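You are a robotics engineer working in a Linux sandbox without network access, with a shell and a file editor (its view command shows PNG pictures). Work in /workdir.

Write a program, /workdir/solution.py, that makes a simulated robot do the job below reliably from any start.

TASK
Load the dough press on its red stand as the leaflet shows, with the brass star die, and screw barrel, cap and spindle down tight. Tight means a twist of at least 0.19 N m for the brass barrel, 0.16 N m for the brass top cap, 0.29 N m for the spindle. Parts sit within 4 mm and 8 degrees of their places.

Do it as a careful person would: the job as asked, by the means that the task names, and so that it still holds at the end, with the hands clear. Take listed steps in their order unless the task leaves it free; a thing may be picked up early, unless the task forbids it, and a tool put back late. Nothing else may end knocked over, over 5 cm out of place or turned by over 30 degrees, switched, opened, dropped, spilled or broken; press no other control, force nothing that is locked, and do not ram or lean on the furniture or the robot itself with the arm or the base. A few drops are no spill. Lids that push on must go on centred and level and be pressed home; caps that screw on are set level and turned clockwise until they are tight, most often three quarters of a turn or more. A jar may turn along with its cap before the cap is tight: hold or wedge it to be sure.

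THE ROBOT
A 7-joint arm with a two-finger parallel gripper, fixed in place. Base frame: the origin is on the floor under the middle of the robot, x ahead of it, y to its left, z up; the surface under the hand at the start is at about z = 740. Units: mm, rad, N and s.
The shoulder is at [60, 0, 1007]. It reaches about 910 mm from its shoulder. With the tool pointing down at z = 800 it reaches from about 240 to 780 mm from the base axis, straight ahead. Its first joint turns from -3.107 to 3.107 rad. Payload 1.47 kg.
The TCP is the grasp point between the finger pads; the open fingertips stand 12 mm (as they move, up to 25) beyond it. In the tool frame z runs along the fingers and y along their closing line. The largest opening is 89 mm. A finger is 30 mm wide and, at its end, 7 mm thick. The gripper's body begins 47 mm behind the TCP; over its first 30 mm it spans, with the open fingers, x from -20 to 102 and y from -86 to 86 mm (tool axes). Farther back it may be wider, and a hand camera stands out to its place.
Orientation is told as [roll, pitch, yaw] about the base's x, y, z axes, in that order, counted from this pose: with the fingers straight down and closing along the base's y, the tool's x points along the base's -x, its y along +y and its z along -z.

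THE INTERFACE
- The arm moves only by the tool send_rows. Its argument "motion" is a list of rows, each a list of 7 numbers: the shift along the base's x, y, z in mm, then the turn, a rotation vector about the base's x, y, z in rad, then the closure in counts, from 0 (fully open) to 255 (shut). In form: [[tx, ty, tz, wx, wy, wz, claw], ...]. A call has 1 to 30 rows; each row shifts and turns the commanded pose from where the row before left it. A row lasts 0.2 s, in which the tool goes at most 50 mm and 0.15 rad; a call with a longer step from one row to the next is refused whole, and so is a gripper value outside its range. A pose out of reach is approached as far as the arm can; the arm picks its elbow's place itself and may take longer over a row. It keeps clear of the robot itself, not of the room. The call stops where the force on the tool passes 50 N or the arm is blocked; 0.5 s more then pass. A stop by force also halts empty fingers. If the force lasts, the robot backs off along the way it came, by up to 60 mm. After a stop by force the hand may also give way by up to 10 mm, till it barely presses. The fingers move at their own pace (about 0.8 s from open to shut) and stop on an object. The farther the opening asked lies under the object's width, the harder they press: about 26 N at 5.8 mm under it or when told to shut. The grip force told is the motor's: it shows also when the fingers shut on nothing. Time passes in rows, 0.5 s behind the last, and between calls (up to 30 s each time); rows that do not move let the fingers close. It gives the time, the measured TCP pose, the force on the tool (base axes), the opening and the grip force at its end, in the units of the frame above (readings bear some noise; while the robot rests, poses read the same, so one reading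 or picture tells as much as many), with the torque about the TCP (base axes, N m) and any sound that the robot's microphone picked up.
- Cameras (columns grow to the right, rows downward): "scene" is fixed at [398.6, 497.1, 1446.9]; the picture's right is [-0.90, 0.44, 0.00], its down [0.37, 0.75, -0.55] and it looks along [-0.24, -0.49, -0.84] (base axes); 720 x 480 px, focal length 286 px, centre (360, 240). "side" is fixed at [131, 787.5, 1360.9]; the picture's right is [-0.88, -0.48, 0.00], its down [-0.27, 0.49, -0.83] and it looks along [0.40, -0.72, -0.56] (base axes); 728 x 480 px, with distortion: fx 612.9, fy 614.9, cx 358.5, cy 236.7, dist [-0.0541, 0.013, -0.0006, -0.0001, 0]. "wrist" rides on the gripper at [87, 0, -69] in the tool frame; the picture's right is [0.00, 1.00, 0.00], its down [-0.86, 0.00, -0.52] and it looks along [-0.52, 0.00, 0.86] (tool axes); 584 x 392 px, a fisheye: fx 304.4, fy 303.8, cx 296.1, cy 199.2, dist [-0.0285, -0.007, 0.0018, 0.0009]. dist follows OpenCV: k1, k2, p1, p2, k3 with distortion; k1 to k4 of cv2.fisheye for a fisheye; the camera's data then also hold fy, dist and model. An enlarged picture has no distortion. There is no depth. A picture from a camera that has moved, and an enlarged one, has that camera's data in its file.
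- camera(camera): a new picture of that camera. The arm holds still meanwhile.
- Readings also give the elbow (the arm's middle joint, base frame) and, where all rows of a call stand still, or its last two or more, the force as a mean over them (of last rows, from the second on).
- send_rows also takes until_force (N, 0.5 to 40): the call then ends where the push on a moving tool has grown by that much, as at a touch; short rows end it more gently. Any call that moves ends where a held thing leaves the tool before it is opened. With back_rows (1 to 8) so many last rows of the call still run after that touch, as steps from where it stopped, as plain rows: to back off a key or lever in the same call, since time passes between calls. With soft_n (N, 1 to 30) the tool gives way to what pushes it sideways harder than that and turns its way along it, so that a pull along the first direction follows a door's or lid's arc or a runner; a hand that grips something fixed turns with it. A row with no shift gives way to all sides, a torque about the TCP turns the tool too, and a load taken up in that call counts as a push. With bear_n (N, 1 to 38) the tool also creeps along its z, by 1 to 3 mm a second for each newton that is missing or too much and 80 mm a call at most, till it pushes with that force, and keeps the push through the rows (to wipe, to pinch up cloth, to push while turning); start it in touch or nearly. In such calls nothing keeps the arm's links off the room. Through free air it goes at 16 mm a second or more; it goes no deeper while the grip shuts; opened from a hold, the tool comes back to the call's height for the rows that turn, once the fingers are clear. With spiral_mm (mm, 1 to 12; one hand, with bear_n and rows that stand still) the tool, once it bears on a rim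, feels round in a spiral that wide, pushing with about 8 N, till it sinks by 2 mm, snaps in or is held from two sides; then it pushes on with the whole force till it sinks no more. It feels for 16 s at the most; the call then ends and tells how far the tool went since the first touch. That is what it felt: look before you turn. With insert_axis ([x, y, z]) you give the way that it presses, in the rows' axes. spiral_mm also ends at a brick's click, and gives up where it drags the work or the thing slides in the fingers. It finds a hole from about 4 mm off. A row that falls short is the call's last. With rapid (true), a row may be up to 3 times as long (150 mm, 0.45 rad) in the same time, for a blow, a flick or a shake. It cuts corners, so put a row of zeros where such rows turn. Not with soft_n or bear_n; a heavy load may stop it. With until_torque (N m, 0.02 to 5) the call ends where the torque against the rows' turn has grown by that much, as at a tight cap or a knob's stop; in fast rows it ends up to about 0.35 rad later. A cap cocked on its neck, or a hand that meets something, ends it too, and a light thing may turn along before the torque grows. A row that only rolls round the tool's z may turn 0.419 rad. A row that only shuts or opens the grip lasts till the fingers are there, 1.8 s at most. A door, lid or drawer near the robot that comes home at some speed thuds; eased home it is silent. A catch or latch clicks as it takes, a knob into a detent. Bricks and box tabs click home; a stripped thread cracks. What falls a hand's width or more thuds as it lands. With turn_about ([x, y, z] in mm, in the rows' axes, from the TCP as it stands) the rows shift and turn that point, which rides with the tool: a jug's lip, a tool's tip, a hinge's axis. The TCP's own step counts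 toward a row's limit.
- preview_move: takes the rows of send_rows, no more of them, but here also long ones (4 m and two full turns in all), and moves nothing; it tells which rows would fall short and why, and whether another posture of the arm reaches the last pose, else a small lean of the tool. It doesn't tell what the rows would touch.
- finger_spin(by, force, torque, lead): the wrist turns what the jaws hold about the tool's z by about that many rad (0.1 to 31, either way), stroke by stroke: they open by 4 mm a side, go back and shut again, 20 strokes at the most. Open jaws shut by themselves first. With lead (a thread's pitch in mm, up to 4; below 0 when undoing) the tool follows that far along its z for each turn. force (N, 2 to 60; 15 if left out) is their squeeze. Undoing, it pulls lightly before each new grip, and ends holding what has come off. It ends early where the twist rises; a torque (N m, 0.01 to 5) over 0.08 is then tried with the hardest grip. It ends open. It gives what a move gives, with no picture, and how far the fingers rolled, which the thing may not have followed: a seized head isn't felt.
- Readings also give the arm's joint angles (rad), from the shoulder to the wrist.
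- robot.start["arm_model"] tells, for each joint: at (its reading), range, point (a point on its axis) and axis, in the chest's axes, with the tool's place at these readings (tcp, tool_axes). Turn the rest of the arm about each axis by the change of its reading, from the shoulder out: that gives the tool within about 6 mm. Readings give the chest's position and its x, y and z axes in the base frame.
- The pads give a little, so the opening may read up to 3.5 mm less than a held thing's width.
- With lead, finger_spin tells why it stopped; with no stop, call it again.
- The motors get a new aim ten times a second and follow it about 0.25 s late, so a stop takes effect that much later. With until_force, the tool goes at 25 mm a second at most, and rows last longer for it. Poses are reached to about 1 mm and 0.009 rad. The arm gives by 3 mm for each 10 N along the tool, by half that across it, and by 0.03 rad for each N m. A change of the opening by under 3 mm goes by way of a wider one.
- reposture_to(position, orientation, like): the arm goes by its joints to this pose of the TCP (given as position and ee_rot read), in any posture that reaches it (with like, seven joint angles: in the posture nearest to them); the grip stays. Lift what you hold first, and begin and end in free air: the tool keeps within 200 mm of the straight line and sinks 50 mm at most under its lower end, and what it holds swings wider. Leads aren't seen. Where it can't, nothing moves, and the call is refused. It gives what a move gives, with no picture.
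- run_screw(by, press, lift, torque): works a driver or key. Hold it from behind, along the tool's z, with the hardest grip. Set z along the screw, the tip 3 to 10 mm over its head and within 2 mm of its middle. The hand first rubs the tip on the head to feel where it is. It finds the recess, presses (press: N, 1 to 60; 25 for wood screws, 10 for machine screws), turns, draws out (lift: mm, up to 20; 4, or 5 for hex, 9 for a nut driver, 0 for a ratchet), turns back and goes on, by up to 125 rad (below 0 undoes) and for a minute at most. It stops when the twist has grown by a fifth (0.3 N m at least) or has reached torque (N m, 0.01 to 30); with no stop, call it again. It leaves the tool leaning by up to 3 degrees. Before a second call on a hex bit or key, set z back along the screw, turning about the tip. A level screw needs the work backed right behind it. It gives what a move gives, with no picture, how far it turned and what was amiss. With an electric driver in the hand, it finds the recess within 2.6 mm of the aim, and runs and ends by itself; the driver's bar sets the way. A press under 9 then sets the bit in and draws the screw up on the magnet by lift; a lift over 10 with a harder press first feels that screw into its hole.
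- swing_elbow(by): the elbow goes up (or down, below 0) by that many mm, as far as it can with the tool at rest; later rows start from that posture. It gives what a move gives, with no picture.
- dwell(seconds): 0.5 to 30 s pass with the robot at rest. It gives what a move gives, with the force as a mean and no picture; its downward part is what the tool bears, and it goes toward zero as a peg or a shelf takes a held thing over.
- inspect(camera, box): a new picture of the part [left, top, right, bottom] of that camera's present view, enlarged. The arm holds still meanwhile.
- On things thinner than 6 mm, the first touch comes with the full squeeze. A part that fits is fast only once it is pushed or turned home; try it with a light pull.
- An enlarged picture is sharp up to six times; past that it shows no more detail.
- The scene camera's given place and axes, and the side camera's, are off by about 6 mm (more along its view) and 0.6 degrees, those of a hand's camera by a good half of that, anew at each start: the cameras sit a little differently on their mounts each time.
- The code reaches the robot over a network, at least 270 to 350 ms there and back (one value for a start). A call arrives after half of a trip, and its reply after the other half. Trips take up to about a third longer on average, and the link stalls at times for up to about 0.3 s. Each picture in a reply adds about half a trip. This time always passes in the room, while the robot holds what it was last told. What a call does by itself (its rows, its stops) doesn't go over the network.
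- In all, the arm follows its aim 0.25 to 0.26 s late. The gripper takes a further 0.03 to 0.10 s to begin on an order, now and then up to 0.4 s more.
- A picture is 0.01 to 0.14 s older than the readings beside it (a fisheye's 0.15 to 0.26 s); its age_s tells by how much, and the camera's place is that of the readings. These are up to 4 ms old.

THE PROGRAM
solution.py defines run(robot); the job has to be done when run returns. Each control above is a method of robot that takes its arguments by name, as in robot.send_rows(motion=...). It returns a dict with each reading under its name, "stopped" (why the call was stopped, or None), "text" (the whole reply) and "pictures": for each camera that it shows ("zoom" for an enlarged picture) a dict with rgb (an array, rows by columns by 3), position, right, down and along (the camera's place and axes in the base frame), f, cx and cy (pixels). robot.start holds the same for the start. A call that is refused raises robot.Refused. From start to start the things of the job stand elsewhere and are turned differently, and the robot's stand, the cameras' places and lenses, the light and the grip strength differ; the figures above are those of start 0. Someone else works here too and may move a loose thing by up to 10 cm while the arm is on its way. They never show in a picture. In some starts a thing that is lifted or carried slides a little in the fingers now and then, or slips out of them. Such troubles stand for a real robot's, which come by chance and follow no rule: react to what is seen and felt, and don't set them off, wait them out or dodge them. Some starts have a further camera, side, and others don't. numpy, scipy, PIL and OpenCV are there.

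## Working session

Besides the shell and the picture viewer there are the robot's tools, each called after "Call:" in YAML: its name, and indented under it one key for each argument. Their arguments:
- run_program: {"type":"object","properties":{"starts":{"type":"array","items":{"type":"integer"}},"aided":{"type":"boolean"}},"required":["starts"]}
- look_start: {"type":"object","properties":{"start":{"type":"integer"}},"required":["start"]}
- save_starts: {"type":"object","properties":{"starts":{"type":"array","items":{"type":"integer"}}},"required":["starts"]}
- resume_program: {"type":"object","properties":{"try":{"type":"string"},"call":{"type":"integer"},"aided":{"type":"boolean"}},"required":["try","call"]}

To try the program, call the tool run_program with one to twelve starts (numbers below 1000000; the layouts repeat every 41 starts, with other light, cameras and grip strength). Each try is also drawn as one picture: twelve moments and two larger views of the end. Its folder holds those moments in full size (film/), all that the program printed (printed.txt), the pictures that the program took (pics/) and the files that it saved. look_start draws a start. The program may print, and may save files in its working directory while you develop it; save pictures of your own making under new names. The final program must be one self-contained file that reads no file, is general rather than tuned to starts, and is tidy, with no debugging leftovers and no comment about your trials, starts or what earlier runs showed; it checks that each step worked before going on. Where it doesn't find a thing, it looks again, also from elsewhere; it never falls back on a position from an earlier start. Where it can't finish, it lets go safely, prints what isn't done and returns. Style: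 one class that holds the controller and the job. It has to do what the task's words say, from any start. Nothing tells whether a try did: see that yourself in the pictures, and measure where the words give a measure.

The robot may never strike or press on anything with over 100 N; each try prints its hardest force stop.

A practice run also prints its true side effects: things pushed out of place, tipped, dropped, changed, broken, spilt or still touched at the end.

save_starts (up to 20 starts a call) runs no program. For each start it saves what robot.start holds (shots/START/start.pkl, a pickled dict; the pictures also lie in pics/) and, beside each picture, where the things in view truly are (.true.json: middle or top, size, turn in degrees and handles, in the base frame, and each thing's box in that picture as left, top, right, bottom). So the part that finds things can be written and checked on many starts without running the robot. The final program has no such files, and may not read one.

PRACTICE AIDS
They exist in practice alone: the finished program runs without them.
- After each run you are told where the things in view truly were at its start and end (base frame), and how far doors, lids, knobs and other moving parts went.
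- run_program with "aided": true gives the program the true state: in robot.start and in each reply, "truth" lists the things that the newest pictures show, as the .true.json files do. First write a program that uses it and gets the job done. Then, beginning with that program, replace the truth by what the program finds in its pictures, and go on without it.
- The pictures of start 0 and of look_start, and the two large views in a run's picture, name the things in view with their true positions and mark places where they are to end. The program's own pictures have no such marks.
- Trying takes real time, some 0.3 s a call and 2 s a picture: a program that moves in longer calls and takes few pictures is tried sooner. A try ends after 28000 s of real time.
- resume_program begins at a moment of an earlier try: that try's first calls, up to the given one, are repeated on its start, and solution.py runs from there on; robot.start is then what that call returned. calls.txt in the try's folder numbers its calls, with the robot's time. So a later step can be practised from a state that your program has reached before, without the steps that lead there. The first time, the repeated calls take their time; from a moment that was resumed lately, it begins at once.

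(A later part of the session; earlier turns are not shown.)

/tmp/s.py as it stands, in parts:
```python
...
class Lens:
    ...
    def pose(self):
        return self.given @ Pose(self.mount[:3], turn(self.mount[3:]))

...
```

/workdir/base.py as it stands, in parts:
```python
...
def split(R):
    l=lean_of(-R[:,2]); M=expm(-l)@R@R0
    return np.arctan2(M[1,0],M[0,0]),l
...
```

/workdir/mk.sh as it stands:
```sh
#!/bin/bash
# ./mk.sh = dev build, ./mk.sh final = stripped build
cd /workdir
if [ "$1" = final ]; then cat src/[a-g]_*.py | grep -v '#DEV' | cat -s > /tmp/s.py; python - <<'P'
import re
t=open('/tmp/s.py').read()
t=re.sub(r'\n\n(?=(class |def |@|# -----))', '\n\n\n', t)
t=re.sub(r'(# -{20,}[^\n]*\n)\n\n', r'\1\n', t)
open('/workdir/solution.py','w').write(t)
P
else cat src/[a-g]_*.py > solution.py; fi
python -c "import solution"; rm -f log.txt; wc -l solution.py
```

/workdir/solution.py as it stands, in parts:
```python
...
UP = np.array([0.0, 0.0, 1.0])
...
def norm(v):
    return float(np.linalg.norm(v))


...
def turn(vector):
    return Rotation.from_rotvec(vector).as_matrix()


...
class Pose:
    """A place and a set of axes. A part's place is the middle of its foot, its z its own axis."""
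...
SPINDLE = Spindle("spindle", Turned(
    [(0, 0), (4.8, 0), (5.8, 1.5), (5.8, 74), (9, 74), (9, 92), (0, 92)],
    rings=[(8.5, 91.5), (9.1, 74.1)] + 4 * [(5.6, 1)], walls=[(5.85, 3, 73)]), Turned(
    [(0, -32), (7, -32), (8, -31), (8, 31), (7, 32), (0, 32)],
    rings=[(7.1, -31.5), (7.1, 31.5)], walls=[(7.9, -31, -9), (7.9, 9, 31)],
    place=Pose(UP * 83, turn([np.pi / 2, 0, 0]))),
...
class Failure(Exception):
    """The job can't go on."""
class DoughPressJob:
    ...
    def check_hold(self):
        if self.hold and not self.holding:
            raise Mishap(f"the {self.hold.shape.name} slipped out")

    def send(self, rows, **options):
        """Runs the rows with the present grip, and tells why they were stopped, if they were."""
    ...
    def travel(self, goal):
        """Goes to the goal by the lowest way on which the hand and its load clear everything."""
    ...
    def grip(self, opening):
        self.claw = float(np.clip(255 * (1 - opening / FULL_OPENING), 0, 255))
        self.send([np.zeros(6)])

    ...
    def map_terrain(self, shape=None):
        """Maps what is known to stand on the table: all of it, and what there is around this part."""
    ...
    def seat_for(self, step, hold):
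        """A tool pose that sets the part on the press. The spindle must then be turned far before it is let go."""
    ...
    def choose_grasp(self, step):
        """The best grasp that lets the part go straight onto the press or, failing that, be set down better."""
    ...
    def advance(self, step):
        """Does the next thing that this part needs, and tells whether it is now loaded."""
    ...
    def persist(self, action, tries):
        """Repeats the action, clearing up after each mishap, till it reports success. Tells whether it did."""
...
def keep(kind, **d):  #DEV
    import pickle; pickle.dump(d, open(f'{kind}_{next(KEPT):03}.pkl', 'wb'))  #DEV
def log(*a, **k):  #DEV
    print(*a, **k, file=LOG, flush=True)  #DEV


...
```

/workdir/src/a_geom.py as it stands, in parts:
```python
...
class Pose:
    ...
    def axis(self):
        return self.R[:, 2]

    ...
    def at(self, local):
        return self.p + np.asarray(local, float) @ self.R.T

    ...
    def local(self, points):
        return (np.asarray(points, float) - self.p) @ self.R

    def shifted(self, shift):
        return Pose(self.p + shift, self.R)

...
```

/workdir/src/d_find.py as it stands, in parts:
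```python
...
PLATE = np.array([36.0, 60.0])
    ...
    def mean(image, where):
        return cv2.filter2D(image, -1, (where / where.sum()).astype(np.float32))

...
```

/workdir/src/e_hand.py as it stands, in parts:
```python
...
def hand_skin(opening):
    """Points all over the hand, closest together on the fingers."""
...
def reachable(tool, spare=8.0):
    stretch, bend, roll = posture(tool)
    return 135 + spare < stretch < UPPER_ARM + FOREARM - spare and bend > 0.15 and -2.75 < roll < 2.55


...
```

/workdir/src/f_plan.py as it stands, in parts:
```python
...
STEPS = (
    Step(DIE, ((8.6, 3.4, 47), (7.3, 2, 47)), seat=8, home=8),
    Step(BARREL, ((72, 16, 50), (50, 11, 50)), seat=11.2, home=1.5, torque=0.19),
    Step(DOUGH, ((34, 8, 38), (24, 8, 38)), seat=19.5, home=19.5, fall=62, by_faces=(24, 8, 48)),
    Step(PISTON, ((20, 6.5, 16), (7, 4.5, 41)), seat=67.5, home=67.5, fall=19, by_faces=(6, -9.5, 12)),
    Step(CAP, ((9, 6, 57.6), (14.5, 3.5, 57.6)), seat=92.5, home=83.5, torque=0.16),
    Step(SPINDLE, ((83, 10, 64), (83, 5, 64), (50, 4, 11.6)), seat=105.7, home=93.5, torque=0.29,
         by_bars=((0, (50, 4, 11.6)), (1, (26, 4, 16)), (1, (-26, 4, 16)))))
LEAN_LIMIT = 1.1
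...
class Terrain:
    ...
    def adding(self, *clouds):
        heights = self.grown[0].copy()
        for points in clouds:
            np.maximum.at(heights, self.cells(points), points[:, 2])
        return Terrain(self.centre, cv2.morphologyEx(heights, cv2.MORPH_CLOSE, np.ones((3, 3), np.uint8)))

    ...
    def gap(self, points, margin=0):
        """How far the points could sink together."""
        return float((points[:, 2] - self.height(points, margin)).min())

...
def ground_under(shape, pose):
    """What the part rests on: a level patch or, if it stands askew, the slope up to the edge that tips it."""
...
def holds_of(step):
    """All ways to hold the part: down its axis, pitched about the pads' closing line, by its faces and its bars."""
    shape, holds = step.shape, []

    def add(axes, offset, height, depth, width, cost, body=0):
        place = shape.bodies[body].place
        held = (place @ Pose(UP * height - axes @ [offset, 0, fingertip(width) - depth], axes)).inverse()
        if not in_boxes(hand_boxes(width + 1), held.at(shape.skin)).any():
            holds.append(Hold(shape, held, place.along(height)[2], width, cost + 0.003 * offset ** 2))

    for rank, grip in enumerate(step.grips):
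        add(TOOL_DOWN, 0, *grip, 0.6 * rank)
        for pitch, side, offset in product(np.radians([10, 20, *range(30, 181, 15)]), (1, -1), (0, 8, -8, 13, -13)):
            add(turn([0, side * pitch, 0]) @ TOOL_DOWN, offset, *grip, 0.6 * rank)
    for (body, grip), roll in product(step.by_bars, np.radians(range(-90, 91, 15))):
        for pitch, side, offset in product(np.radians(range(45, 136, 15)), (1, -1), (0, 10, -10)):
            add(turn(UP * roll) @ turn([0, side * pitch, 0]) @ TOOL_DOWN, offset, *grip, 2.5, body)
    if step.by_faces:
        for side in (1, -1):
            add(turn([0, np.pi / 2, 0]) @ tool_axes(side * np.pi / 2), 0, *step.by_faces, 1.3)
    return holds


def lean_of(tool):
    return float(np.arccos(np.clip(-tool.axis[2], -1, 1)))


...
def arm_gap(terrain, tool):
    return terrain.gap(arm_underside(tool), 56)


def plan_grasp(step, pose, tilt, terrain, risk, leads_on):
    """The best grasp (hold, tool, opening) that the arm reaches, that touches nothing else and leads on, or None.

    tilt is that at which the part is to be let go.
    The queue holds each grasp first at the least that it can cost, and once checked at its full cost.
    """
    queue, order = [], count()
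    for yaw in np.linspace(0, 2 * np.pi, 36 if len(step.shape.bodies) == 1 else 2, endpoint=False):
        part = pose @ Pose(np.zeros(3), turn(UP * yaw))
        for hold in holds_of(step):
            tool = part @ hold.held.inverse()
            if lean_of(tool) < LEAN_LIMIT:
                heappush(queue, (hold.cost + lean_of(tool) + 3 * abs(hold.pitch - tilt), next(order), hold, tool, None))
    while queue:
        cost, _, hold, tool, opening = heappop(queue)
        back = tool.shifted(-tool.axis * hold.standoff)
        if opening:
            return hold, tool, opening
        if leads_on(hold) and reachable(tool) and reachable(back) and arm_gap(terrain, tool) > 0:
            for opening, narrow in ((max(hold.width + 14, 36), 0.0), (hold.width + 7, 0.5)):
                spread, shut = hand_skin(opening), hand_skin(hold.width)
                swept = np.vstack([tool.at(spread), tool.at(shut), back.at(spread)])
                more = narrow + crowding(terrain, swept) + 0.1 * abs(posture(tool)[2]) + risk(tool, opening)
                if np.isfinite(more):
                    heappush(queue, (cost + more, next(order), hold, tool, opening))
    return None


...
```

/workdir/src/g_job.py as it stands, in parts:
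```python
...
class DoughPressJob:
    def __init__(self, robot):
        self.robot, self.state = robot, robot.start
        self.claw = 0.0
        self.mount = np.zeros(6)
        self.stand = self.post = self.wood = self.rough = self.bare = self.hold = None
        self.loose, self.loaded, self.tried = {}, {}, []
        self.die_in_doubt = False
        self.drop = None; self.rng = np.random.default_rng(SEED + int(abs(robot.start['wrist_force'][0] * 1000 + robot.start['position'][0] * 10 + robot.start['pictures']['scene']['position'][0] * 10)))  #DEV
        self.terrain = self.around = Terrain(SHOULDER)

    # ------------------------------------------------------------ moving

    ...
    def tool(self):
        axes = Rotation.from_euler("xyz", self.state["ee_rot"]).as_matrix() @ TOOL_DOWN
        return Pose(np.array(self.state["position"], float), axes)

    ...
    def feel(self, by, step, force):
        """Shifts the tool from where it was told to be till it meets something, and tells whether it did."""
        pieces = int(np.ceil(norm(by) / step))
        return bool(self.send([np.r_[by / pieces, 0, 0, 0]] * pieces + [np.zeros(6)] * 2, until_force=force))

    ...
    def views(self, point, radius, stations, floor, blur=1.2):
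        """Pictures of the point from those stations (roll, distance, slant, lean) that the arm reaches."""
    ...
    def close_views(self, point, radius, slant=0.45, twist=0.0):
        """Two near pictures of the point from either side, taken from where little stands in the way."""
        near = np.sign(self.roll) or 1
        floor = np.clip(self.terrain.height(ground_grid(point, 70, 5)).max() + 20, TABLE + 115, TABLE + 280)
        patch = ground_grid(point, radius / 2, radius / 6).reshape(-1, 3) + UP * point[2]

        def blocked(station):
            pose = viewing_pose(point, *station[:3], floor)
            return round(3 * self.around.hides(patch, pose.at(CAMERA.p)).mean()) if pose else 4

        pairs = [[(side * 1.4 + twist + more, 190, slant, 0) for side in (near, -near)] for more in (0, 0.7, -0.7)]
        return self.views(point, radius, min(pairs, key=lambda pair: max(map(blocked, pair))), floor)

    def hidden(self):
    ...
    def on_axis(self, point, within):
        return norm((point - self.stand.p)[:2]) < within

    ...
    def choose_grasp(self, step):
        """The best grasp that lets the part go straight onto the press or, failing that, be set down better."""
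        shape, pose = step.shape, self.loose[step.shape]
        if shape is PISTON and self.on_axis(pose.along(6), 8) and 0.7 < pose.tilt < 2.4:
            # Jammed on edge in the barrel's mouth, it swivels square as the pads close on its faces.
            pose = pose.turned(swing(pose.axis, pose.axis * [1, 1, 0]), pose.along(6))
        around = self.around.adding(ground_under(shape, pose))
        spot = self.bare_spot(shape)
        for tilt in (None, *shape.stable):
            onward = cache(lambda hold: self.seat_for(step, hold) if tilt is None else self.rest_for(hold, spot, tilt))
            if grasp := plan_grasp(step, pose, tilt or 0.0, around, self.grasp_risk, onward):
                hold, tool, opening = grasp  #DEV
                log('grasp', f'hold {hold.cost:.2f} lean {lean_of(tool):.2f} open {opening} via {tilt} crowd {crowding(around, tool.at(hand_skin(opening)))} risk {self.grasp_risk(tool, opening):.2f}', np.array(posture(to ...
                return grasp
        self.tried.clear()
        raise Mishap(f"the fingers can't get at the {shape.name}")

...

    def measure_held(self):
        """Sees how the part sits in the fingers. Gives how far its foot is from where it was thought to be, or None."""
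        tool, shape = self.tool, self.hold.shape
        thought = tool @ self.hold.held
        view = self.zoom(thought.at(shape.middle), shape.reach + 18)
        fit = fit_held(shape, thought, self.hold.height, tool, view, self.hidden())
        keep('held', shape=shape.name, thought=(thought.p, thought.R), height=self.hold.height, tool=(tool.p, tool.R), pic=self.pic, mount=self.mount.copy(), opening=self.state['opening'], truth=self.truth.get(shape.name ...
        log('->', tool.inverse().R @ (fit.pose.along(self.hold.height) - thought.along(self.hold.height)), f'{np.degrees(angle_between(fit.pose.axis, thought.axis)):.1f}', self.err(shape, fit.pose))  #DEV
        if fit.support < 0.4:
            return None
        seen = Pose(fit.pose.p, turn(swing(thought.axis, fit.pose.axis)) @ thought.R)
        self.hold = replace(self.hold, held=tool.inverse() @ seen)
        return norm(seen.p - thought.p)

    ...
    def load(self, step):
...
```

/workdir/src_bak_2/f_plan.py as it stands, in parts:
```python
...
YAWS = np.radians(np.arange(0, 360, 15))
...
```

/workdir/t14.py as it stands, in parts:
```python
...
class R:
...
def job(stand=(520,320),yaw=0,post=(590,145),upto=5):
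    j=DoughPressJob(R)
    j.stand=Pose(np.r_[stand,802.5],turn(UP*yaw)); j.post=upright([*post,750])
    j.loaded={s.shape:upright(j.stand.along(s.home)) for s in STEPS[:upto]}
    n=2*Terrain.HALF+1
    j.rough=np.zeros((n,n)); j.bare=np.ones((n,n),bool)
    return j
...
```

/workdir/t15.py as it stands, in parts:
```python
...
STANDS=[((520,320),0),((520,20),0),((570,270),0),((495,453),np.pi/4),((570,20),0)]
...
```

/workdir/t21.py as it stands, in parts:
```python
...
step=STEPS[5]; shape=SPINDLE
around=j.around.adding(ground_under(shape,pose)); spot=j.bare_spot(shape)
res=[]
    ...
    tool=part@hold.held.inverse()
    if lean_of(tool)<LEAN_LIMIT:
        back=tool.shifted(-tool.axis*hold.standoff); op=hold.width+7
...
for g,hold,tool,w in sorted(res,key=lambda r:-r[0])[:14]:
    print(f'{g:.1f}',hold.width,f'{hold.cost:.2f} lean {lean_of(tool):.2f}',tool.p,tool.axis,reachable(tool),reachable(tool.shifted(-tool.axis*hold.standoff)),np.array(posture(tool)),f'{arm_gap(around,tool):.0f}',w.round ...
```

```bash
cd /workdir; python - <<'P'
def sub(f,a,b,n=1):
    t=open(f).read(); assert t.count(a)==n,(f,a,t.count(a)); open(f,'w').write(t.replace(a,b))
g='src/g_job.py'; e='src/e_hand.py'; f='src/f_plan.py'
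sub(g,'''        pairs = [[(side * 1.4 + twist + more, 190, slant, 0) for side in (near, -near)] for more in (0, 0.7, -0.7)]
        return self.views(point, radius, min(pairs, key=lambda pair: max(map(blocked, pair))), floor)
''','''        rolls = ((1.4, -1.4), (2.1, -0.7), (0.7, -2.1), (0.7, -0.7), (2.1, -2.1), (2.1, 0.7), (-0.7, -2.1))
        pairs = [[(near * roll + twist, 190, slant, 0) for roll in pair] for pair in rolls]
        return self.views(point, radius, min(pairs, key=lambda pair: sum(map(blocked, pair))), floor)
''')
sub(g,'''"""Two near pictures of the point from either side, taken''','''"""Two near pictures of the point from different sides, taken''')
sub(g,'''        around = self.around.adding(ground_under(shape, pose))
''','''        on_stand = self.on_axis(pose.at(shape.middle), 60)
        around = self.around if on_stand else self.around.adding(ground_under(shape, pose))
''')
sub(g,'''        self.terrain = self.around
        if self.feel(seen.axis''','''        self.terrain = self.around
        self.draw_out(self.stand.local(seen.at(shape.skin)))
        if self.feel(seen.axis''')
sub(g,'''    def measure_held(self):''','''    def draw_out(self, points):
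        """Draws the held part sideways if these points of it, in the stand's frame, lie under the stand's plate."""
        if ((np.abs(points[:, :2]) < PLATE).all(1) & (points[:, 2] < -25)).any():
            side = np.sign(points[:, 0].mean())
            self.feel(self.stand.R @ [side * (PLATE[0] + 8 - (side * points[:, 0]).min()), 0, 6], 5, 8)

    def measure_held(self):''')
P
./mk.sh; python t21.py | head -12
```

```text
1774 solution.py
[552.34 292.22 761.47] [-0.04  0.98 -0.19] [-0.99 -0.07 -0.15] [520.42 320.13 801.91]
seen the fingers can't get at the spindle
[546.06 363.02 760.93] [ 0.16 -0.98 -0.08] [0.99 0.16 0.02] [520.42 320.13 801.91]
seen the fingers can't get at the spindle
[553.97 290.48 757.29] [-0.08  0.99  0.15] [-0.98 -0.11  0.18] [520.42 320.13 801.91]
seen the fingers can't get at the spindle
true the fingers can't get at the spindle
-5.4 16 2.80 lean 0.74 [586.68 345.08 773.71] [ 0.05 -0.67 -0.74] False False [656.16   1.82  -2.43] 143 [575. 341. 743.] False
-5.4 16 2.80 lean 0.74 [586.68 345.08 773.71] [ 0.05 -0.67 -0.74] False False [656.16   1.82  -2.43] 143 [575. 341. 743.] False
-6.4 16 2.80 lean 0.84 [589.15 314.97 772.2 ] [-0.06  0.74 -0.67] True True [506.49   0.88   2.52] 116 [577. 320. 741.] False
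-6.4 16 2.80 lean 0.84 [589.15 314.97 772.2 ] [-0.06  0.74 -0.67] True True [506.49   0.88   2.52] 116 [577. 320. 741.] False
-7.0 16 2.80 lean 0.54 [592.35 339.42 773.93] [-0.22 -0.46 -0.86] False False [674.33   1.85  -2.51] 61 [601. 344. 740.] False
```

```bash
cd /workdir; python - <<'P'
t=open('t21.py').read()
t=t.replace("around=j.around.adding(ground_under(shape,pose))","around=j.around").replace("if lean_of(tool)<LEAN_LIMIT:","if lean_of(tool)<LEAN_LIMIT and yaw==0 and abs(tool.axis[1])<.4 and tool.p[0]>570:").replace("[:14]","[:24]").replace("w.round(),","w.round(),tool.local(w).round(),")
open('t21.py','w').write(t)
P
python t21.py | tail -24
```

```text
-31.7 16 2.80 lean 0.56 [596.94 334.38 771.07] [-0.48 -0.22 -0.85] False False [698.77   1.93  -2.63] 68 [547. 335. 871.] [ 92. -16. -61.] False
-33.1 16 2.80 lean 0.60 [597.52 327.41 770.72] [-0.52  0.22 -0.82] False False [650.09   1.78  -2.93] 80 [549. 308. 870.] [ 92.  16. -61.] False
-33.1 16 2.80 lean 0.53 [597.23 330.87 771.36] [-0.5   0.   -0.86] False False [671.41   1.84  -2.77] 75 [549. 314. 870.] [ 93.  -8. -61.] False
-35.1 16 2.50 lean 0.60 [589.01 325.17 775.48] [-0.52  0.22 -0.82] False False [641.75   1.66  -2.97] 103 [561. 342. 767.] [16. 15. 25.] False
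-37.8 16 2.80 lean 0.53 [580.01 328.95 781.34] [-0.5   0.   -0.86] False False [655.35   1.85  -2.76] 76 [559. 343. 764.] [ 8. 15. 25.] True
-38.8 16 2.50 lean 0.53 [588.62 329.91 776.35] [-0.5   0.   -0.86] False False [663.35   1.85  -2.77] 79 [561. 343. 763.] [16. 15. 25.] False
-42.5 16 2.80 lean 0.56 [579.51 335.05 780.85] [-0.48 -0.22 -0.85] False False [684.41   1.94  -2.61] 69 [559. 348. 759.] [ 8. 18. 25.] True
-43.5 16 2.50 lean 0.56 [588.23 334.72 775.96] [-0.48 -0.22 -0.85] False False [691.56   1.94  -2.62] 65 [561. 348. 758.] [16. 18. 25.] False
-50.9 16 2.50 lean 0.34 [583.05 334.74 778.05] [-0.24 -0.22 -0.94] True True [629.92   1.51  -2.59] 68 [519. 331. 860.] [ 83. -16. -61.] False
-51.1 16 2.80 lean 0.34 [592.72 334.99 775.52] [-0.24 -0.22 -0.94] True False [637.98   1.56  -2.6 ] 65 [519. 331. 860.] [ 93. -16. -61.] False
-51.6 16 2.80 lean 0.81 [585.53 335.27 779.55] [-0.69 -0.21 -0.69] False False [742.78   2.14  -2.6 ] 19 [826. 440. 950.] [ -45.   47. -306.] True
-52.0 16 2.50 lean 0.40 [583.92 324.1  777.52] [-0.28  0.27 -0.92] False False [573.66   1.12  -3.05] 154 [520. 309. 859.] [ 83.  16. -61.] False
-53.6 16 2.80 lean 0.40 [593.48 325.68 775.05] [-0.28  0.27 -0.92] False False [582.86   1.14  -3.05] 152 [540. 297. 849.] [ 74.   0. -61.] False
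-54.9 16 2.50 lean 0.27 [583.49 329.38 778.49] [-0.26  0.03 -0.96] False False [597.54   1.25  -2.79] 66 [529. 313. 856.] [ 74.  -8. -61.] True
-55.1 16 2.80 lean 0.27 [593.1 330.3 775.9] [-0.26  0.03 -0.96] False False [606.3    1.28  -2.79] 63 [530. 313. 856.] [ 83.  -8. -61.] True
-58.7 16 2.80 lean 0.79 [586.   329.51 780.02] [-0.71 -0.02 -0.71] False False [719.35   2.07  -2.76] 14 [823. 284. 946.] [ -45.  -56. -284.] True
-66.0 16 2.50 lean 0.81 [592.7  334.37 772.64] [-0.69 -0.21 -0.69] False False [748.74   2.13  -2.61] -1 [826. 437. 936.] [ -45.   47. -295.] False
-69.2 16 2.80 lean 0.21 [587.48 335.26 778.76] [ 0.02 -0.21 -0.98] True True [576.19   1.07  -2.49] 54 [514. 326. 842.] [ 74. -16. -61.] True
-69.8 16 2.80 lean 0.31 [588.39 324.24 778.21] [-0.03  0.31 -0.95] False False [517.27   0.7   -3.07] 44 [515. 315. 841.] [ 74.  16. -61.] True
-71.3 16 2.80 lean 0.05 [587.94 329.71 779.21] [-0.    0.05 -1.  ] True True [541.23   0.83  -2.72] 48 [515. 313. 840.] [ 74.  -8. -61.] True
-73.3 16 2.50 lean 0.79 [593.02 330.44 772.96] [-0.71 -0.02 -0.71] False False [726.22   2.06  -2.77] -2 [823. 285. 932.] [ -45.  -56. -274.] False
-76.1 16 2.50 lean 0.21 [577.52 334.44 778.76] [ 0.02 -0.21 -0.98] True True [567.78   1.05  -2.48] 54 [549. 332. 827.] [ 29. -10. -47.] True
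-76.9 16 2.50 lean 0.31 [578.42 323.42 778.21] [-0.03  0.31 -0.95] False False [508.16   0.68  -3.08] 44 [550. 317. 826.] [ 29.  10. -47.] True
-77.4 16 2.50 lean 0.05 [577.97 328.89 779.21] [-0.    0.05 -1.  ] True True [532.28   0.81  -2.71] 48 [550. 314. 826.] [ 29. -10. -47.] True
```

```bash
cd /workdir; sed -i 's/and yaw==0 and/and tool.R[0,0]>0 and/' t21.py; python t21.py | tail -24
```

```text
[552.34 292.22 761.47] [-0.04  0.98 -0.19] [-0.99 -0.07 -0.15] [520.42 320.13 801.91]
seen the fingers can't get at the spindle
[546.06 363.02 760.93] [ 0.16 -0.98 -0.08] [0.99 0.16 0.02] [520.42 320.13 801.91]
seen the fingers can't get at the spindle
[553.97 290.48 757.29] [-0.08  0.99  0.15] [-0.98 -0.11  0.18] [520.42 320.13 801.91]
seen the fingers can't get at the spindle
true the fingers can't get at the spindle
-141.4 11.6 2.80 lean 0.80 [571.41 291.38 772.36] [-0.66 -0.28 -0.7 ] False False [712.23   2.14   1.86] 43 [541. 298. 762.] [-16.  13.  25.] False
-142.8 11.6 2.80 lean 0.79 [570.57 285.51 770.75] [-0.71 -0.02 -0.71] False False [688.02   2.07   1.9 ] 27 [545. 300. 760.] [-16.   9.  25.] False
-153.8 11.6 2.50 lean 1.05 [572.03 301.42 766.75] [-0.81 -0.3  -0.5 ] False False [769.69   2.33   1.83] -74 [826. 342. 851.] [  45.  -56. -261.] False
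-154.8 11.6 2.80 lean 1.05 [575.06 291.92 767.56] [-0.81 -0.3  -0.5 ] False False [768.07   2.33   1.81] -77 [826. 332. 850.] [  45.  -56. -257.] False
-162.5 11.6 2.50 lean 1.05 [573.11 295.96 766.84] [-0.87 -0.05 -0.5 ] False False [748.38   2.27   1.93] -99 [823. 268. 842.] [  45.  -56. -253.] False
-163.0 11.6 2.80 lean 1.05 [573.92 286.01 766.34] [-0.87 -0.05 -0.5 ] False False [745.65   2.27   1.91] -99 [824. 258. 842.] [  45.  -56. -253.] False
-170.7 11.6 2.50 lean 1.08 [572.93 290.44 766.2 ] [-0.86  0.21 -0.47] False False [718.18   2.19  -1.14] -105 [821. 195. 834.] [ -45.   56. -265.] False
-172.5 11.6 2.80 lean 1.08 [571.48 280.71 764.43] [-0.86  0.21 -0.47] False False [714.41   2.19  -1.15] -106 [820. 185. 832.] [ -45.   56. -265.] False
```

```bash
cd /workdir; python - <<'P'
def sub(f,a,b,n=1):
    t=open(f).read(); assert t.count(a)==n,(f,a,t.count(a)); open(f,'w').write(t.replace(a,b))
g='src/g_job.py'; e='src/e_hand.py'; f='src/f_plan.py'
sub(f,"by_bars=((0, (50, 4, 11.6)), (1, (26, 4, 16)), (1, (-26, 4, 16)))))","by_bars=((0, (50, 4, 11.6)), (1, (26, 4, 16)))))")
sub(f,"product(step.by_bars, np.radians(range(-90, 91, 15))):","product(step.by_bars, YAWS):")
P
./mk.sh; python t21.py | head -24; python t15.py 40 5
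```

```text
1774 solution.py
[552.34 292.22 761.47] [-0.04  0.98 -0.19] [-0.99 -0.07 -0.15] [520.42 320.13 801.91]
seen the fingers can't get at the spindle
[546.06 363.02 760.93] [ 0.16 -0.98 -0.08] [0.99 0.16 0.02] [520.42 320.13 801.91]
seen the fingers can't get at the spindle
[553.97 290.48 757.29] [-0.08  0.99  0.15] [-0.98 -0.11  0.18] [520.42 320.13 801.91]
seen the fingers can't get at the spindle
true the fingers can't get at the spindle
-39.2 16 2.50 lean 0.40 [583.92 324.1  777.52] [-0.28  0.27 -0.92] True True [573.66   1.12   0.09] 154 [560. 343. 763.] [-16. -15.  25.] False
-43.0 16 2.50 lean 0.27 [583.49 329.38 778.49] [-0.26  0.03 -0.96] True True [597.54   1.25   0.35] 66 [560. 344. 759.] [-16. -15.  25.] True
-43.8 16 2.80 lean 0.34 [592.72 334.99 775.52] [-0.24 -0.22 -0.94] True False [637.98   1.56   0.54] 65 [714. 359. 803.] [111.  -8. -61.] False
-46.2 16 2.80 lean 0.27 [593.1 330.3 775.9] [-0.26  0.03 -0.96] True True [606.3    1.28   0.35] 63 [717. 323. 805.] [111.  16. -61.] True
-47.6 16 2.50 lean 0.34 [583.05 334.74 778.05] [-0.24 -0.22 -0.94] True True [629.92   1.51   0.55] 68 [560. 347. 754.] [-16. -18.  25.] False
-55.3 16 2.80 lean 0.21 [587.48 335.26 778.76] [ 0.02 -0.21 -0.98] True True [576.19   1.07   0.65] 54 [550. 326. 848.] [-38.  21. -66.] True
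-55.6 16 2.80 lean 0.31 [588.39 324.24 778.21] [-0.03  0.31 -0.95] True True [517.27   0.7    0.07] 44 [551. 321. 847.] [-38. -21. -66.] True
-56.1 16 2.80 lean 0.56 [579.51 335.05 780.85] [-0.48 -0.22 -0.85] False False [684.41   1.94   0.53] 69 [706. 345. 778.] [111.  -0. -61.] True
-56.9 16 2.80 lean 0.40 [593.48 325.68 775.05] [-0.28  0.27 -0.92] True True [582.86   1.14   0.1 ] 152 [718. 311. 799.] [111.  16. -61.] False
-57.5 16 2.50 lean 0.21 [577.52 334.44 778.76] [ 0.02 -0.21 -0.98] True True [567.78   1.05   0.66] 54 [539. 335. 845.] [-38.  10. -66.] True
-58.4 16 2.80 lean 0.05 [587.94 329.71 779.21] [-0.    0.05 -1.  ] True True [541.23   0.83   0.42] 48 [551. 313. 845.] [-38.  10. -66.] True
-58.9 16 2.50 lean 0.05 [577.97 328.89 779.21] [-0.    0.05 -1.  ] True True [532.28   0.81   0.43] 48 [542. 302. 844.] [-38.  21. -66.] True
-60.7 16 2.80 lean 0.53 [580.01 328.95 781.34] [-0.5   0.   -0.86] False False [655.35   1.85   0.38] 76 [708. 324. 778.] [111.  16. -61.] True
-62.0 16 2.50 lean 0.31 [578.42 323.42 778.21] [-0.03  0.31 -0.95] True True [508.16   0.68   0.06] 44 [542. 300. 841.] [-38.   0. -66.] True
-75.5 16 2.50 lean 0.56 [588.23 334.72 775.96] [-0.48 -0.22 -0.85] False False [691.56   1.94   0.52] 65 [714. 352. 772.] [111.  -8. -61.] False
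-78.6 16 2.50 lean 0.53 [588.62 329.91 776.35] [-0.5   0.   -0.86] False False [663.35   1.85   0.38] 79 [716. 324. 773.] [111.  16. -61.] False
-81.4 16 2.80 lean 0.34 [581.59 335.17 780.58] [ 0.27 -0.18 -0.94] True True [519.76   0.73   0.89] 38 [548. 331. 822.] [-22.  10. -47.] True
Still running in the background as job /tmp/bash_jobs.1000/40f16fbdf6ae (pid 4306).
```

```bash
cd /workdir; cat /tmp/bash_jobs.1000/40f16fbdf6ae/stdout | tail -8; kill -- -$(cat /tmp/bash_jobs.1000/40f16fbdf6ae/pid); python - <<'P'
def sub(f,a,b,n=1):
    t=open(f).read(); assert t.count(a)==n,(f,a,t.count(a)); open(f,'w').write(t.replace(a,b))
g='src/g_job.py'; e='src/e_hand.py'; f='src/f_plan.py'
sub(f,"by_bars=((0, (50, 4, 11.6)), (1, (26, 4, 16)))))","by_bars=((0, (50, 4, 11.6)), (0, (12, 4, 11.6)), (1, (26, 4, 16)))))")
P
./mk.sh; sed -i 's/and tool.R\[0,0\]>0 and abs(tool.axis\[1\])<.4 and tool.p\[0\]>570/and hold.height<20 and hold.width<12/' t21.py; time python t21.py | head -24
```

```text
-57.5 16 2.50 lean 0.21 [577.52 334.44 778.76] [ 0.02 -0.21 -0.98] True True [567.78   1.05   0.66] 54 [539. 335. 845.] [-38.  10. -66.] True
-58.4 16 2.80 lean 0.05 [587.94 329.71 779.21] [-0.    0.05 -1.  ] True True [541.23   0.83   0.42] 48 [551. 313. 845.] [-38.  10. -66.] True
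-58.9 16 2.50 lean 0.05 [577.97 328.89 779.21] [-0.    0.05 -1.  ] True True [532.28   0.81   0.43] 48 [542. 302. 844.] [-38.  21. -66.] True
-60.7 16 2.80 lean 0.53 [580.01 328.95 781.34] [-0.5   0.   -0.86] False False [655.35   1.85   0.38] 76 [708. 324. 778.] [111.  16. -61.] True
-62.0 16 2.50 lean 0.31 [578.42 323.42 778.21] [-0.03  0.31 -0.95] True True [508.16   0.68   0.06] 44 [542. 300. 841.] [-38.   0. -66.] True
-75.5 16 2.50 lean 0.56 [588.23 334.72 775.96] [-0.48 -0.22 -0.85] False False [691.56   1.94   0.52] 65 [714. 352. 772.] [111.  -8. -61.] False
-78.6 16 2.50 lean 0.53 [588.62 329.91 776.35] [-0.5   0.   -0.86] False False [663.35   1.85   0.38] 79 [716. 324. 773.] [111.  16. -61.] False
-81.4 16 2.80 lean 0.34 [581.59 335.17 780.58] [ 0.27 -0.18 -0.94] True True [519.76   0.73   0.89] 38 [548. 331. 822.] [-22.  10. -47.] True
1774 solution.py
[552.34 292.22 761.47] [-0.04  0.98 -0.19] [-0.99 -0.07 -0.15] [520.42 320.13 801.91]
seen the fingers can't get at the spindle
[546.06 363.02 760.93] [ 0.16 -0.98 -0.08] [0.99 0.16 0.02] [520.42 320.13 801.91]
seen the fingers can't get at the spindle
[553.97 290.48 757.29] [-0.08  0.99  0.15] [-0.98 -0.11  0.18] [520.42 320.13 801.91]
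seen the fingers can't get at the spindle
true the fingers can't get at the spindle
-48.0 11.6 2.50 lean 0.60 [568.56 251.62 771.83] [-0.51  0.26 -0.82] True True [593.38   1.45   1.69] 132 [551. 258. 754.] [-0.  6. 25.] False
-48.0 11.6 2.50 lean 0.60 [568.56 251.62 771.83] [-0.51  0.26 -0.82] True True [593.38   1.45  -1.45] 132 [551. 258. 754.] [ 0. -6. 25.] False
-48.0 11.6 2.50 lean 0.60 [568.56 251.62 771.83] [-0.51  0.26 -0.82] True True [593.38   1.45  -1.45] 132 [551. 258. 754.] [ 0. -6. 25.] False
-48.0 11.6 2.50 lean 0.60 [568.56 251.62 771.83] [-0.51  0.26 -0.82] True True [593.38   1.45   1.69] 132 [551. 258. 754.] [-0.  6. 25.] False
-48.1 11.6 2.80 lean 0.53 [567.66 267.06 773.23] [-0.5   0.   -0.86] True True [618.67   1.59  -1.31] 149 [551. 259. 754.] [-8. -6. 25.] False
-48.1 11.6 2.80 lean 0.53 [567.66 267.06 773.23] [-0.5   0.   -0.86] True True [618.67   1.59   1.83] 149 [551. 259. 754.] [ 8.  6. 25.] False
-48.1 11.6 2.80 lean 0.53 [567.66 267.06 773.23] [-0.5   0.   -0.86] True True [618.67   1.59   1.83] 149 [551. 259. 754.] [ 8.  6. 25.] False
-48.1 11.6 2.80 lean 0.53 [569.29 247.16 772.23] [-0.5   0.   -0.86] True True [612.88   1.56   1.8 ] 144 [551. 259. 754.] [-12.   6.  25.] False
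-48.1 11.6 2.80 lean 0.53 [569.29 247.16 772.23] [-0.5   0.   -0.86] True True [612.88   1.56  -1.34] 144 [551. 259. 754.] [12. -6. 25.] False
-48.1 11.6 2.80 lean 0.53 [569.29 247.16 772.23] [-0.5   0.   -0.86] True True [612.88   1.56  -1.34] 144 [551. 259. 754.] [12. -6. 25.] False
-48.1 11.6 2.80 lean 0.53 [567.66 267.06 773.23] [-0.5   0.   -0.86] True True [618.67   1.59  -1.31] 149 [551. 259. 754.] [-8. -6. 25.] False
-48.1 11.6 2.80 lean 0.53 [569.29 247.16 772.23] [-0.5   0.   -0.86] True True [612.88   1.56   1.8 ] 144 [551. 259. 754.] [-12.   6.  25.] False
-48.2 11.6 2.50 lean 0.53 [568.47 257.11 772.73] [-0.5   0.   -0.86] True True [615.71   1.57   1.81] 149 [551. 257. 754.] [ 0.  6. 25.] False
-48.2 11.6 2.50 lean 0.53 [568.47 257.11 772.73] [-0.5   0.   -0.86] True True [615.71   1.57  -1.33] 149 [551. 257. 754.] [-0. -6. 25.] False
-48.2 11.6 2.50 lean 0.53 [568.47 257.11 772.73] [-0.5   0.   -0.86] True True [615.71   1.57  -1.33] 149 [551. 257. 754.] [-0. -6. 25.] False
-48.2 11.6 2.50 lean 0.53 [568.47 257.11 772.73] [-0.5   0.   -0.86] True True [615.71   1.57   1.81] 149 [551. 257. 754.] [ 0.  6. 25.] False
-48.6 11.6 2.80 lean 0.60 [569.07 261.23 774.55] [-0.51  0.26 -0.82] True True [596.45   1.46   1.71] 139 [551. 256. 753.] [12.  6. 25.] False
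real	8m24.480s
user	8m15.023s
sys	0m0.700s
```

```bash
cd /workdir; python - <<'P'
def sub(f,a,b,n=1):
    t=open(f).read(); assert t.count(a)==n,(f,a,t.count(a)); open(f,'w').write(t.replace(a,b))
f='src/f_plan.py'
sub(f,"by_bars=((0, (50, 4, 11.6)), (0, (12, 4, 11.6)), (1, (26, 4, 16)))))","by_bars=((0, (50, 4, 11.6)), (1, (26, 4, 16)))))")
sub(f,'''        back = tool.shifted(-tool.axis * hold.standoff)
        if opening:
            return hold, tool, opening
        if leads_on(hold) and reachable(tool) and reachable(back) and arm_gap(terrain, tool) > 0:
            for opening, narrow in ((max(hold.width + 14, 36), 0.0), (hold.width + 7, 0.5)):
                spread, shut = hand_skin(opening), hand_skin(hold.width)
                swept = np.vstack([tool.at(spread), tool.at(shut), back.at(spread)])
''','''        if opening:
            return hold, tool, opening
        back, shut = tool.shifted(-tool.axis * hold.standoff), tool.at(hand_skin(hold.width))
        if terrain.gap(shut) > 0 and leads_on(hold) and reachable(tool) and reachable(back):
            for opening, narrow in ((max(hold.width + 14, 36), 0.0), (hold.width + 7, 0.5)):
                spread = hand_skin(opening)
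                swept = np.vstack([tool.at(spread), shut, back.at(spread)])
''')
sub(f,'''                if np.isfinite(more):
''','''                if np.isfinite(more) and arm_gap(terrain, tool) > 0:
''')
P
./mk.sh; time python t21.py | head -7;  python - <<'P'
import json,glob,numpy as np
for s in range(0,31,2):
    T={}
    for f in glob.glob(f'/workdir/shots/{s}/pics/*.true.json')+glob.glob(f'/workdir/shots/{s}/*.true.json'):
        d=json.load(open(f)); d=d if isinstance(d,list) else d.get('things',d)
        for t in d: T[t['name']]=t
    if s==0: print(list(T)); print([T[k] for k in T if 'leaf' in k])
    st=[T[k] for k in T if 'stand' in k]
    if st: print(s,st[0].get('centre'),st[0].get('yaw'),[(T[k].get('centre'),T[k].get('yaw')) for k in T if 'leaf' in k])
P
```

```text
1774 solution.py
[552.34 292.22 761.47] [-0.04  0.98 -0.19] [-0.99 -0.07 -0.15] [520.42 320.13 801.91]
seen the fingers can't get at the spindle
[546.06 363.02 760.93] [ 0.16 -0.98 -0.08] [0.99 0.16 0.02] [520.42 320.13 801.91]
seen the fingers can't get at the spindle
[553.97 290.48 757.29] [-0.08  0.99  0.15] [-0.98 -0.11  0.18] [520.42 320.13 801.91]
seen the fingers can't get at the spindle
true the fingers can't get at the spindle
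['brass star die', 'dough roll', 'white piston', 'brass barrel', 'brass top cap', 'spindle', 'spindle board', 'steel saucer']
[]
real	0m14.885s
user	0m14.386s
sys	0m0.368s
```

```bash
cd /workdir; python - <<'P'
def sub(f,a,b,n=1):
    t=open(f).read(); assert t.count(a)==n,(f,a,t.count(a)); open(f,'w').write(t.replace(a,b))
f='src/f_plan.py'
sub(f,"product(np.radians(range(45, 136, 15)), (1, -1), (0, 10, -10))","product(np.radians(np.arange(45, 136, 7.5)), (1, -1), (0, 10, -10))")
P
./mk.sh; time python t21.py | head -12; python - <<'P'
import time,solution as S
t=time.time(); print(len(S.holds_of(S.STEPS[5])),time.time()-t)
P
```

```text
1774 solution.py
[552.34 292.22 761.47] [-0.04  0.98 -0.19] [-0.99 -0.07 -0.15] [520.42 320.13 801.91]
seen the fingers can't get at the spindle
[546.06 363.02 760.93] [ 0.16 -0.98 -0.08] [0.99 0.16 0.02] [520.42 320.13 801.91]
seen the fingers can't get at the spindle
[553.97 290.48 757.29] [-0.08  0.99  0.15] [-0.98 -0.11  0.18] [520.42 320.13 801.91]
seen the fingers can't get at the spindle
true the fingers can't get at the spindle
2555 5.51636815071106
real	0m23.862s
user	0m22.903s
sys	0m0.368s
```

```bash
cd /workdir; python - <<'P'
def sub(f,a,b,n=1):
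    t=open(f).read(); assert t.count(a)==n,(f,a,t.count(a)); open(f,'w').write(t.replace(a,b))
f='src/f_plan.py'
sub(f,"product(np.radians(np.arange(45, 136, 7.5)), (1, -1), (0, 10, -10))","product(np.radians(range(45, 136, 15)), (1, -1), (0, 10, -10))")
sub(f,"by_bars=((0, (50, 4, 11.6)), (1, (26, 4, 16)))))","by_bars=((0, (50, 4, 11.6)), (0, (5, 4, 11.6)), (1, (26, 4, 16)))))")
P
./mk.sh; time python t21.py | head -22
```

```text
1774 solution.py
[552.34 292.22 761.47] [-0.04  0.98 -0.19] [-0.99 -0.07 -0.15] [520.42 320.13 801.91]
seen the fingers can't get at the spindle
[546.06 363.02 760.93] [ 0.16 -0.98 -0.08] [0.99 0.16 0.02] [520.42 320.13 801.91]
seen the fingers can't get at the spindle
[553.97 290.48 757.29] [-0.08  0.99  0.15] [-0.98 -0.11  0.18] [520.42 320.13 801.91]
seen the fingers can't get at the spindle
true the fingers can't get at the spindle
-43.2 11.6 2.80 lean 0.88 [574.79 252.71 770.61] [-0.57 -0.52 -0.64] False False [709.08   2.18   1.75] 37 [554. 257. 759.] [-16.   6.  17.] False
-43.2 11.6 2.80 lean 0.88 [574.79 252.71 770.61] [-0.57 -0.52 -0.64] False False [709.08   2.18  -1.39] 37 [554. 257. 759.] [16. -6. 17.] False
-43.2 11.6 2.80 lean 0.88 [574.79 252.71 770.61] [-0.57 -0.52 -0.64] False False [709.08   2.18  -1.39] 37 [554. 257. 759.] [16. -6. 17.] False
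-43.2 11.6 2.80 lean 0.88 [574.79 252.71 770.61] [-0.57 -0.52 -0.64] False False [709.08   2.18   1.75] 37 [554. 257. 759.] [-16.   6.  17.] False
-43.5 11.6 2.80 lean 0.96 [564.18 228.14 759.76] [-0.41  0.71 -0.58] True True [552.97   1.37  -1.78] 97 [553. 257. 758.] [16. -6. 25.] False
-43.5 11.6 2.80 lean 0.96 [570.12 242.18 772.7 ] [-0.41  0.71 -0.58] True True [557.93   1.39  -1.75] 100 [553. 257. 758.] [-4. -6. 25.] False
-43.5 11.6 2.80 lean 0.96 [564.18 228.14 759.76] [-0.41  0.71 -0.58] True True [552.97   1.37  -1.78] 97 [553. 257. 758.] [16. -6. 25.] False
-43.5 11.6 2.80 lean 0.96 [570.12 242.18 772.7 ] [-0.41  0.71 -0.58] True True [557.93   1.39  -1.75] 100 [553. 257. 758.] [-4. -6. 25.] False
-44.2 11.6 2.50 lean 0.76 [568.49 239.54 769.38] [-0.48  0.5  -0.72] True True [572.28   1.38   1.53] 118 [553. 259. 758.] [-8.  6. 25.] False
-44.2 11.6 2.50 lean 0.76 [568.49 239.54 769.38] [-0.48  0.5  -0.72] True True [572.28   1.38  -1.61] 118 [553. 259. 758.] [ 8. -6. 25.] False
-44.2 11.6 2.50 lean 0.76 [568.49 239.54 769.38] [-0.48  0.5  -0.72] True True [572.28   1.38  -1.61] 118 [553. 259. 758.] [ 8. -6. 25.] False
-44.2 11.6 2.50 lean 0.76 [568.49 239.54 769.38] [-0.48  0.5  -0.72] True True [572.28   1.38   1.53] 118 [553. 259. 758.] [-8.  6. 25.] False
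-44.7 11.6 2.80 lean 0.87 [562.26 227.94 760.56] [-0.24  0.72 -0.65] True True [508.11   1.13  -2.05] 158 [553. 257. 757.] [16. -6. 25.] False
-44.7 11.6 2.80 lean 0.87 [564.81 241.63 774.91] [-0.24  0.72 -0.65] True True [509.93   1.14  -2.01] 121 [553. 257. 757.] [-4. -6. 25.] False
-44.7 11.6 2.80 lean 0.87 [562.26 227.94 760.56] [-0.24  0.72 -0.65] True True [508.11   1.13  -2.05] 158 [553. 257. 757.] [16. -6. 25.] False
real	0m33.201s
user	0m31.608s
sys	0m0.600s
```

```bash
cd /workdir; python - <<'P'
def sub(f,a,b,n=1):
    t=open(f).read(); assert t.count(a)==n,(f,a,t.count(a)); open(f,'w').write(t.replace(a,b))
f='src/f_plan.py'
sub(f,"by_bars=((0, (50, 4, 11.6)), (0, (5, 4, 11.6)), (1, (26, 4, 16)))))","by_bars=((0, (50, 4, 11.6)), (1, (26, 4, 16)))))")
P
./mk.sh; diff -r src_bak_3 src; cat > t22.py <<'P'
import sys,time,numpy as np,solution as S
from solution import *
from t14 import job
from t15 import STANDS
S.log=lambda *a,**k:None
np.set_printoptions(suppress=True,precision=2)
for st,yaw in STANDS[:4]:
  for side in (-1,1):
    for out in (36,44):
        j=job(st,yaw,post=np.array(st)+(turn(UP*yaw)@[70,-175,0])[:2])
        ax=np.array([0,np.cos(.05),np.sin(.05)]); y=np.array([-1.,0,0]); R=j.stand.R@np.c_[np.cross(y,ax),y,ax]
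        pose=Pose(j.stand.at([side*out,-29,-46])-R[:,2]*46,R)
        j.loose[SPINDLE]=pose; j.truth={}; j.map_terrain(SPINDLE); t=time.time()
        try:
            h,tool,op=j.choose_grasp(STEPS[5]); print(st,side,out,h.width,f'{lean_of(tool):.2f}',op,f'{time.time()-t:.0f}s',flush=True)
        except Mishap: print(st,side,out,'none',f'{time.time()-t:.0f}s',flush=True)
P
timeout 500 python t22.py
```

```text
1774 solution.py
diff -r src_bak_3/e_hand.py src/e_hand.py
84a85,92
> def drawn_in(tool):
>     """The pose moved level towards the shoulder, as far as it takes for the arm to reach it."""
>     for _ in range(3):
>         wrist = wrist_of(tool)[0]
>         tool = tool.shifted(-unit(wrist * [1, 1, 0]) * max(norm(wrist) + 7 - UPPER_ARM - FOREARM, 0))
>     return tool
> 
> 
diff -r src_bak_3/f_plan.py src/f_plan.py
29c29
<          by_bars=((0, (50, 4, 11.6)), (1, (26, 4, 16)), (1, (-26, 4, 16)))))
---
>          by_bars=((0, (50, 4, 11.6)), (1, (26, 4, 16)))))
125c125
<     for (body, grip), roll in product(step.by_bars, np.radians(range(-90, 91, 15))):
---
>     for (body, grip), roll in product(step.by_bars, YAWS):
165d164
<         back = tool.shifted(-tool.axis * hold.standoff)
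168c167,168
<         if leads_on(hold) and reachable(tool) and reachable(back) and arm_gap(terrain, tool) > 0:
---
>         back, shut = tool.shifted(-tool.axis * hold.standoff), tool.at(hand_skin(hold.width))
>         if terrain.gap(shut) > 0 and leads_on(hold) and reachable(tool) and reachable(back):
170,171c170,171
<                 spread, shut = hand_skin(opening), hand_skin(hold.width)
<                 swept = np.vstack([tool.at(spread), tool.at(shut), back.at(spread)])
---
>                 spread = hand_skin(opening)
>                 swept = np.vstack([tool.at(spread), shut, back.at(spread)])
173c173
<                 if np.isfinite(more):
---
>                 if np.isfinite(more) and arm_gap(terrain, tool) > 0:
196c196,197
<         if rise <= fall + 2.5 and reachable(tool) and reachable(tool.shifted(UP * 50)) and arm_gap(terrain, tool) > 0:
---
>         way = (tool, tool.shifted(UP * 50), tool.shifted(-tool.axis * hold.standoff))
>         if rise <= fall + 2.5 and all(map(reachable, way)) and arm_gap(terrain, tool) > 0:
diff -r src_bak_3/g_job.py src/g_job.py
65c65
<         return self.follow([self.tool.shifted(by)], step, **options)
---
>         return self.follow([drawn_in(self.tool.shifted(by))], step, **options)
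86c86
<         if norm(goal.p - self.tool.p) > 12 or len(path) > 2:
---
>         for _ in range(3 if norm(goal.p - self.tool.p) > 12 or len(path) > 2 else 0):
89c89
<             path = [pose.shifted(UP * need) for pose, need in zip(path, ndimage.maximum_filter1d(needs, 3))]
---
>             path = [drawn_in(pose.shifted(UP * need)) for pose, need in zip(path, ndimage.maximum_filter1d(needs, 3))]
151c151
<         """Two near pictures of the point from either side, taken from where little stands in the way."""
---
>         """Two near pictures of the point from different sides, taken from where little stands in the way."""
160,161c160,162
<         pairs = [[(side * 1.4 + twist + more, 190, slant, 0) for side in (near, -near)] for more in (0, 0.7, -0.7)]
<         return self.views(point, radius, min(pairs, key=lambda pair: max(map(blocked, pair))), floor)
---
>         rolls = ((1.4, -1.4), (2.1, -0.7), (0.7, -2.1), (0.7, -0.7), (2.1, -2.1), (2.1, 0.7), (-0.7, -2.1))
>         pairs = [[(near * roll + twist, 190, slant, 0) for roll in pair] for pair in rolls]
>         return self.views(point, radius, min(pairs, key=lambda pair: sum(map(blocked, pair))), floor)
296c297
<         if fit.support < 0.5 or share < 0.5:
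---
>         if fit.support < 0.5 or share < (0.35 if fit.support > 0.75 else 0.5):
375c376,377
<         around = self.around.adding(ground_under(shape, pose))
---
>         on_stand = self.on_axis(pose.at(shape.middle), 60)
>         around = self.around if on_stand else self.around.adding(ground_under(shape, pose))
409a412
>         self.draw_out(self.stand.local(seen.at(shape.skin)))
417a421,426
> 
>     def draw_out(self, points):
>         """Draws the held part sideways if these points of it, in the stand's frame, lie under the stand's plate."""
>         if ((np.abs(points[:, :2]) < PLATE).all(1) & (points[:, 2] < -25)).any():
>             side = np.sign(points[:, 0].mean())
>             self.feel(self.stand.R @ [side * (PLATE[0] + 8 - (side * points[:, 0]).min()), 0, 6], 5, 8)
(520, 320) -1 36 16 0.27 36 7s
(520, 320) -1 44 16 0.74 23 3s
(520, 320) 1 36 none 3s
(520, 320) 1 44 none 4s
(520, 20) -1 36 none 6s
(520, 20) -1 44 16 0.74 23 3s
(520, 20) 1 36 none 3s
(520, 20) 1 44 16 0.74 23 2s
(570, 270) -1 36 16 0.27 36 4s
(570, 270) -1 44 16 0.74 23 3s
(570, 270) 1 36 none 4s
(570, 270) 1 44 none 4s
(495, 453) -1 36 none 6s
(495, 453) -1 44 16 0.74 23 2s
(495, 453) 1 36 none 3s
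(495, 453) 1 44 none 3s
```

```bash
cd /workdir; cat > x_drop2.py <<'P'



class Dropper(DoughPressJob):
    N = {'spindle': 4}

    def load(self, step):
        shape = step.shape
        self.tried.clear()
        self.drops = 0
        self.left = self.N.get(shape.name.split()[-1], 0)
        if not self.persist(lambda: self.advance(step), 14 + 8 * self.left):
            raise Failure(f"the {shape.name} couldn't be loaded")
        log('LOADED', shape.name, self.state['t'], f'cpu {time.process_time():.0f} wall {time.time() - T0:.0f}')
        self.loaded[shape] = self.loose.pop(shape)

    def set_on(self, step):
        release = self.left and self.seat_for(step, self.hold)
        if not release:
            return super().set_on(step)
        self.left -= 1
        off = self.stand.R @ [-self.rng.uniform(40, 50), self.rng.uniform(-30, 30), 0]
        log('INJECT', step.shape.name, off, self.state['t'])
        self.travel(release.shifted(off + UP * 35))
        self.grip(self.hold.width + 12)
        self.send([np.zeros(6)] * 8)
        self.check_hold()

    def draw_out(self, points):
        before = self.tool.p
        super().draw_out(points)
        if norm(self.tool.p - before) > 1:
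            log('DRAWN OUT', self.tool.p - before, self.state['stopped'], self.state['opening'])

    def choose_grasp(self, step):
        try:
            return super().choose_grasp(step)
        except Mishap:
            self.stuck = getattr(self, 'stuck', 0) + 1
            keep('stuck', shape=step.shape.name, stand=(self.stand.p, self.stand.R), post=self.post and self.post.p, rough=self.rough.astype(np.float16), bare=self.bare, loose={s.name: (p.p, p.R) for s, p in self.loose.items()})
            if self.stuck > 2:
                raise Failure('stuck')
            raise


def run(robot):
    np.set_printoptions(suppress=True, precision=2, linewidth=200)
    Dropper(robot).run()
P
./mk.sh; cat x_drop2.py >> solution.py; python -c "import solution"; rm -f log.txt
```

```text
1774 solution.py
```

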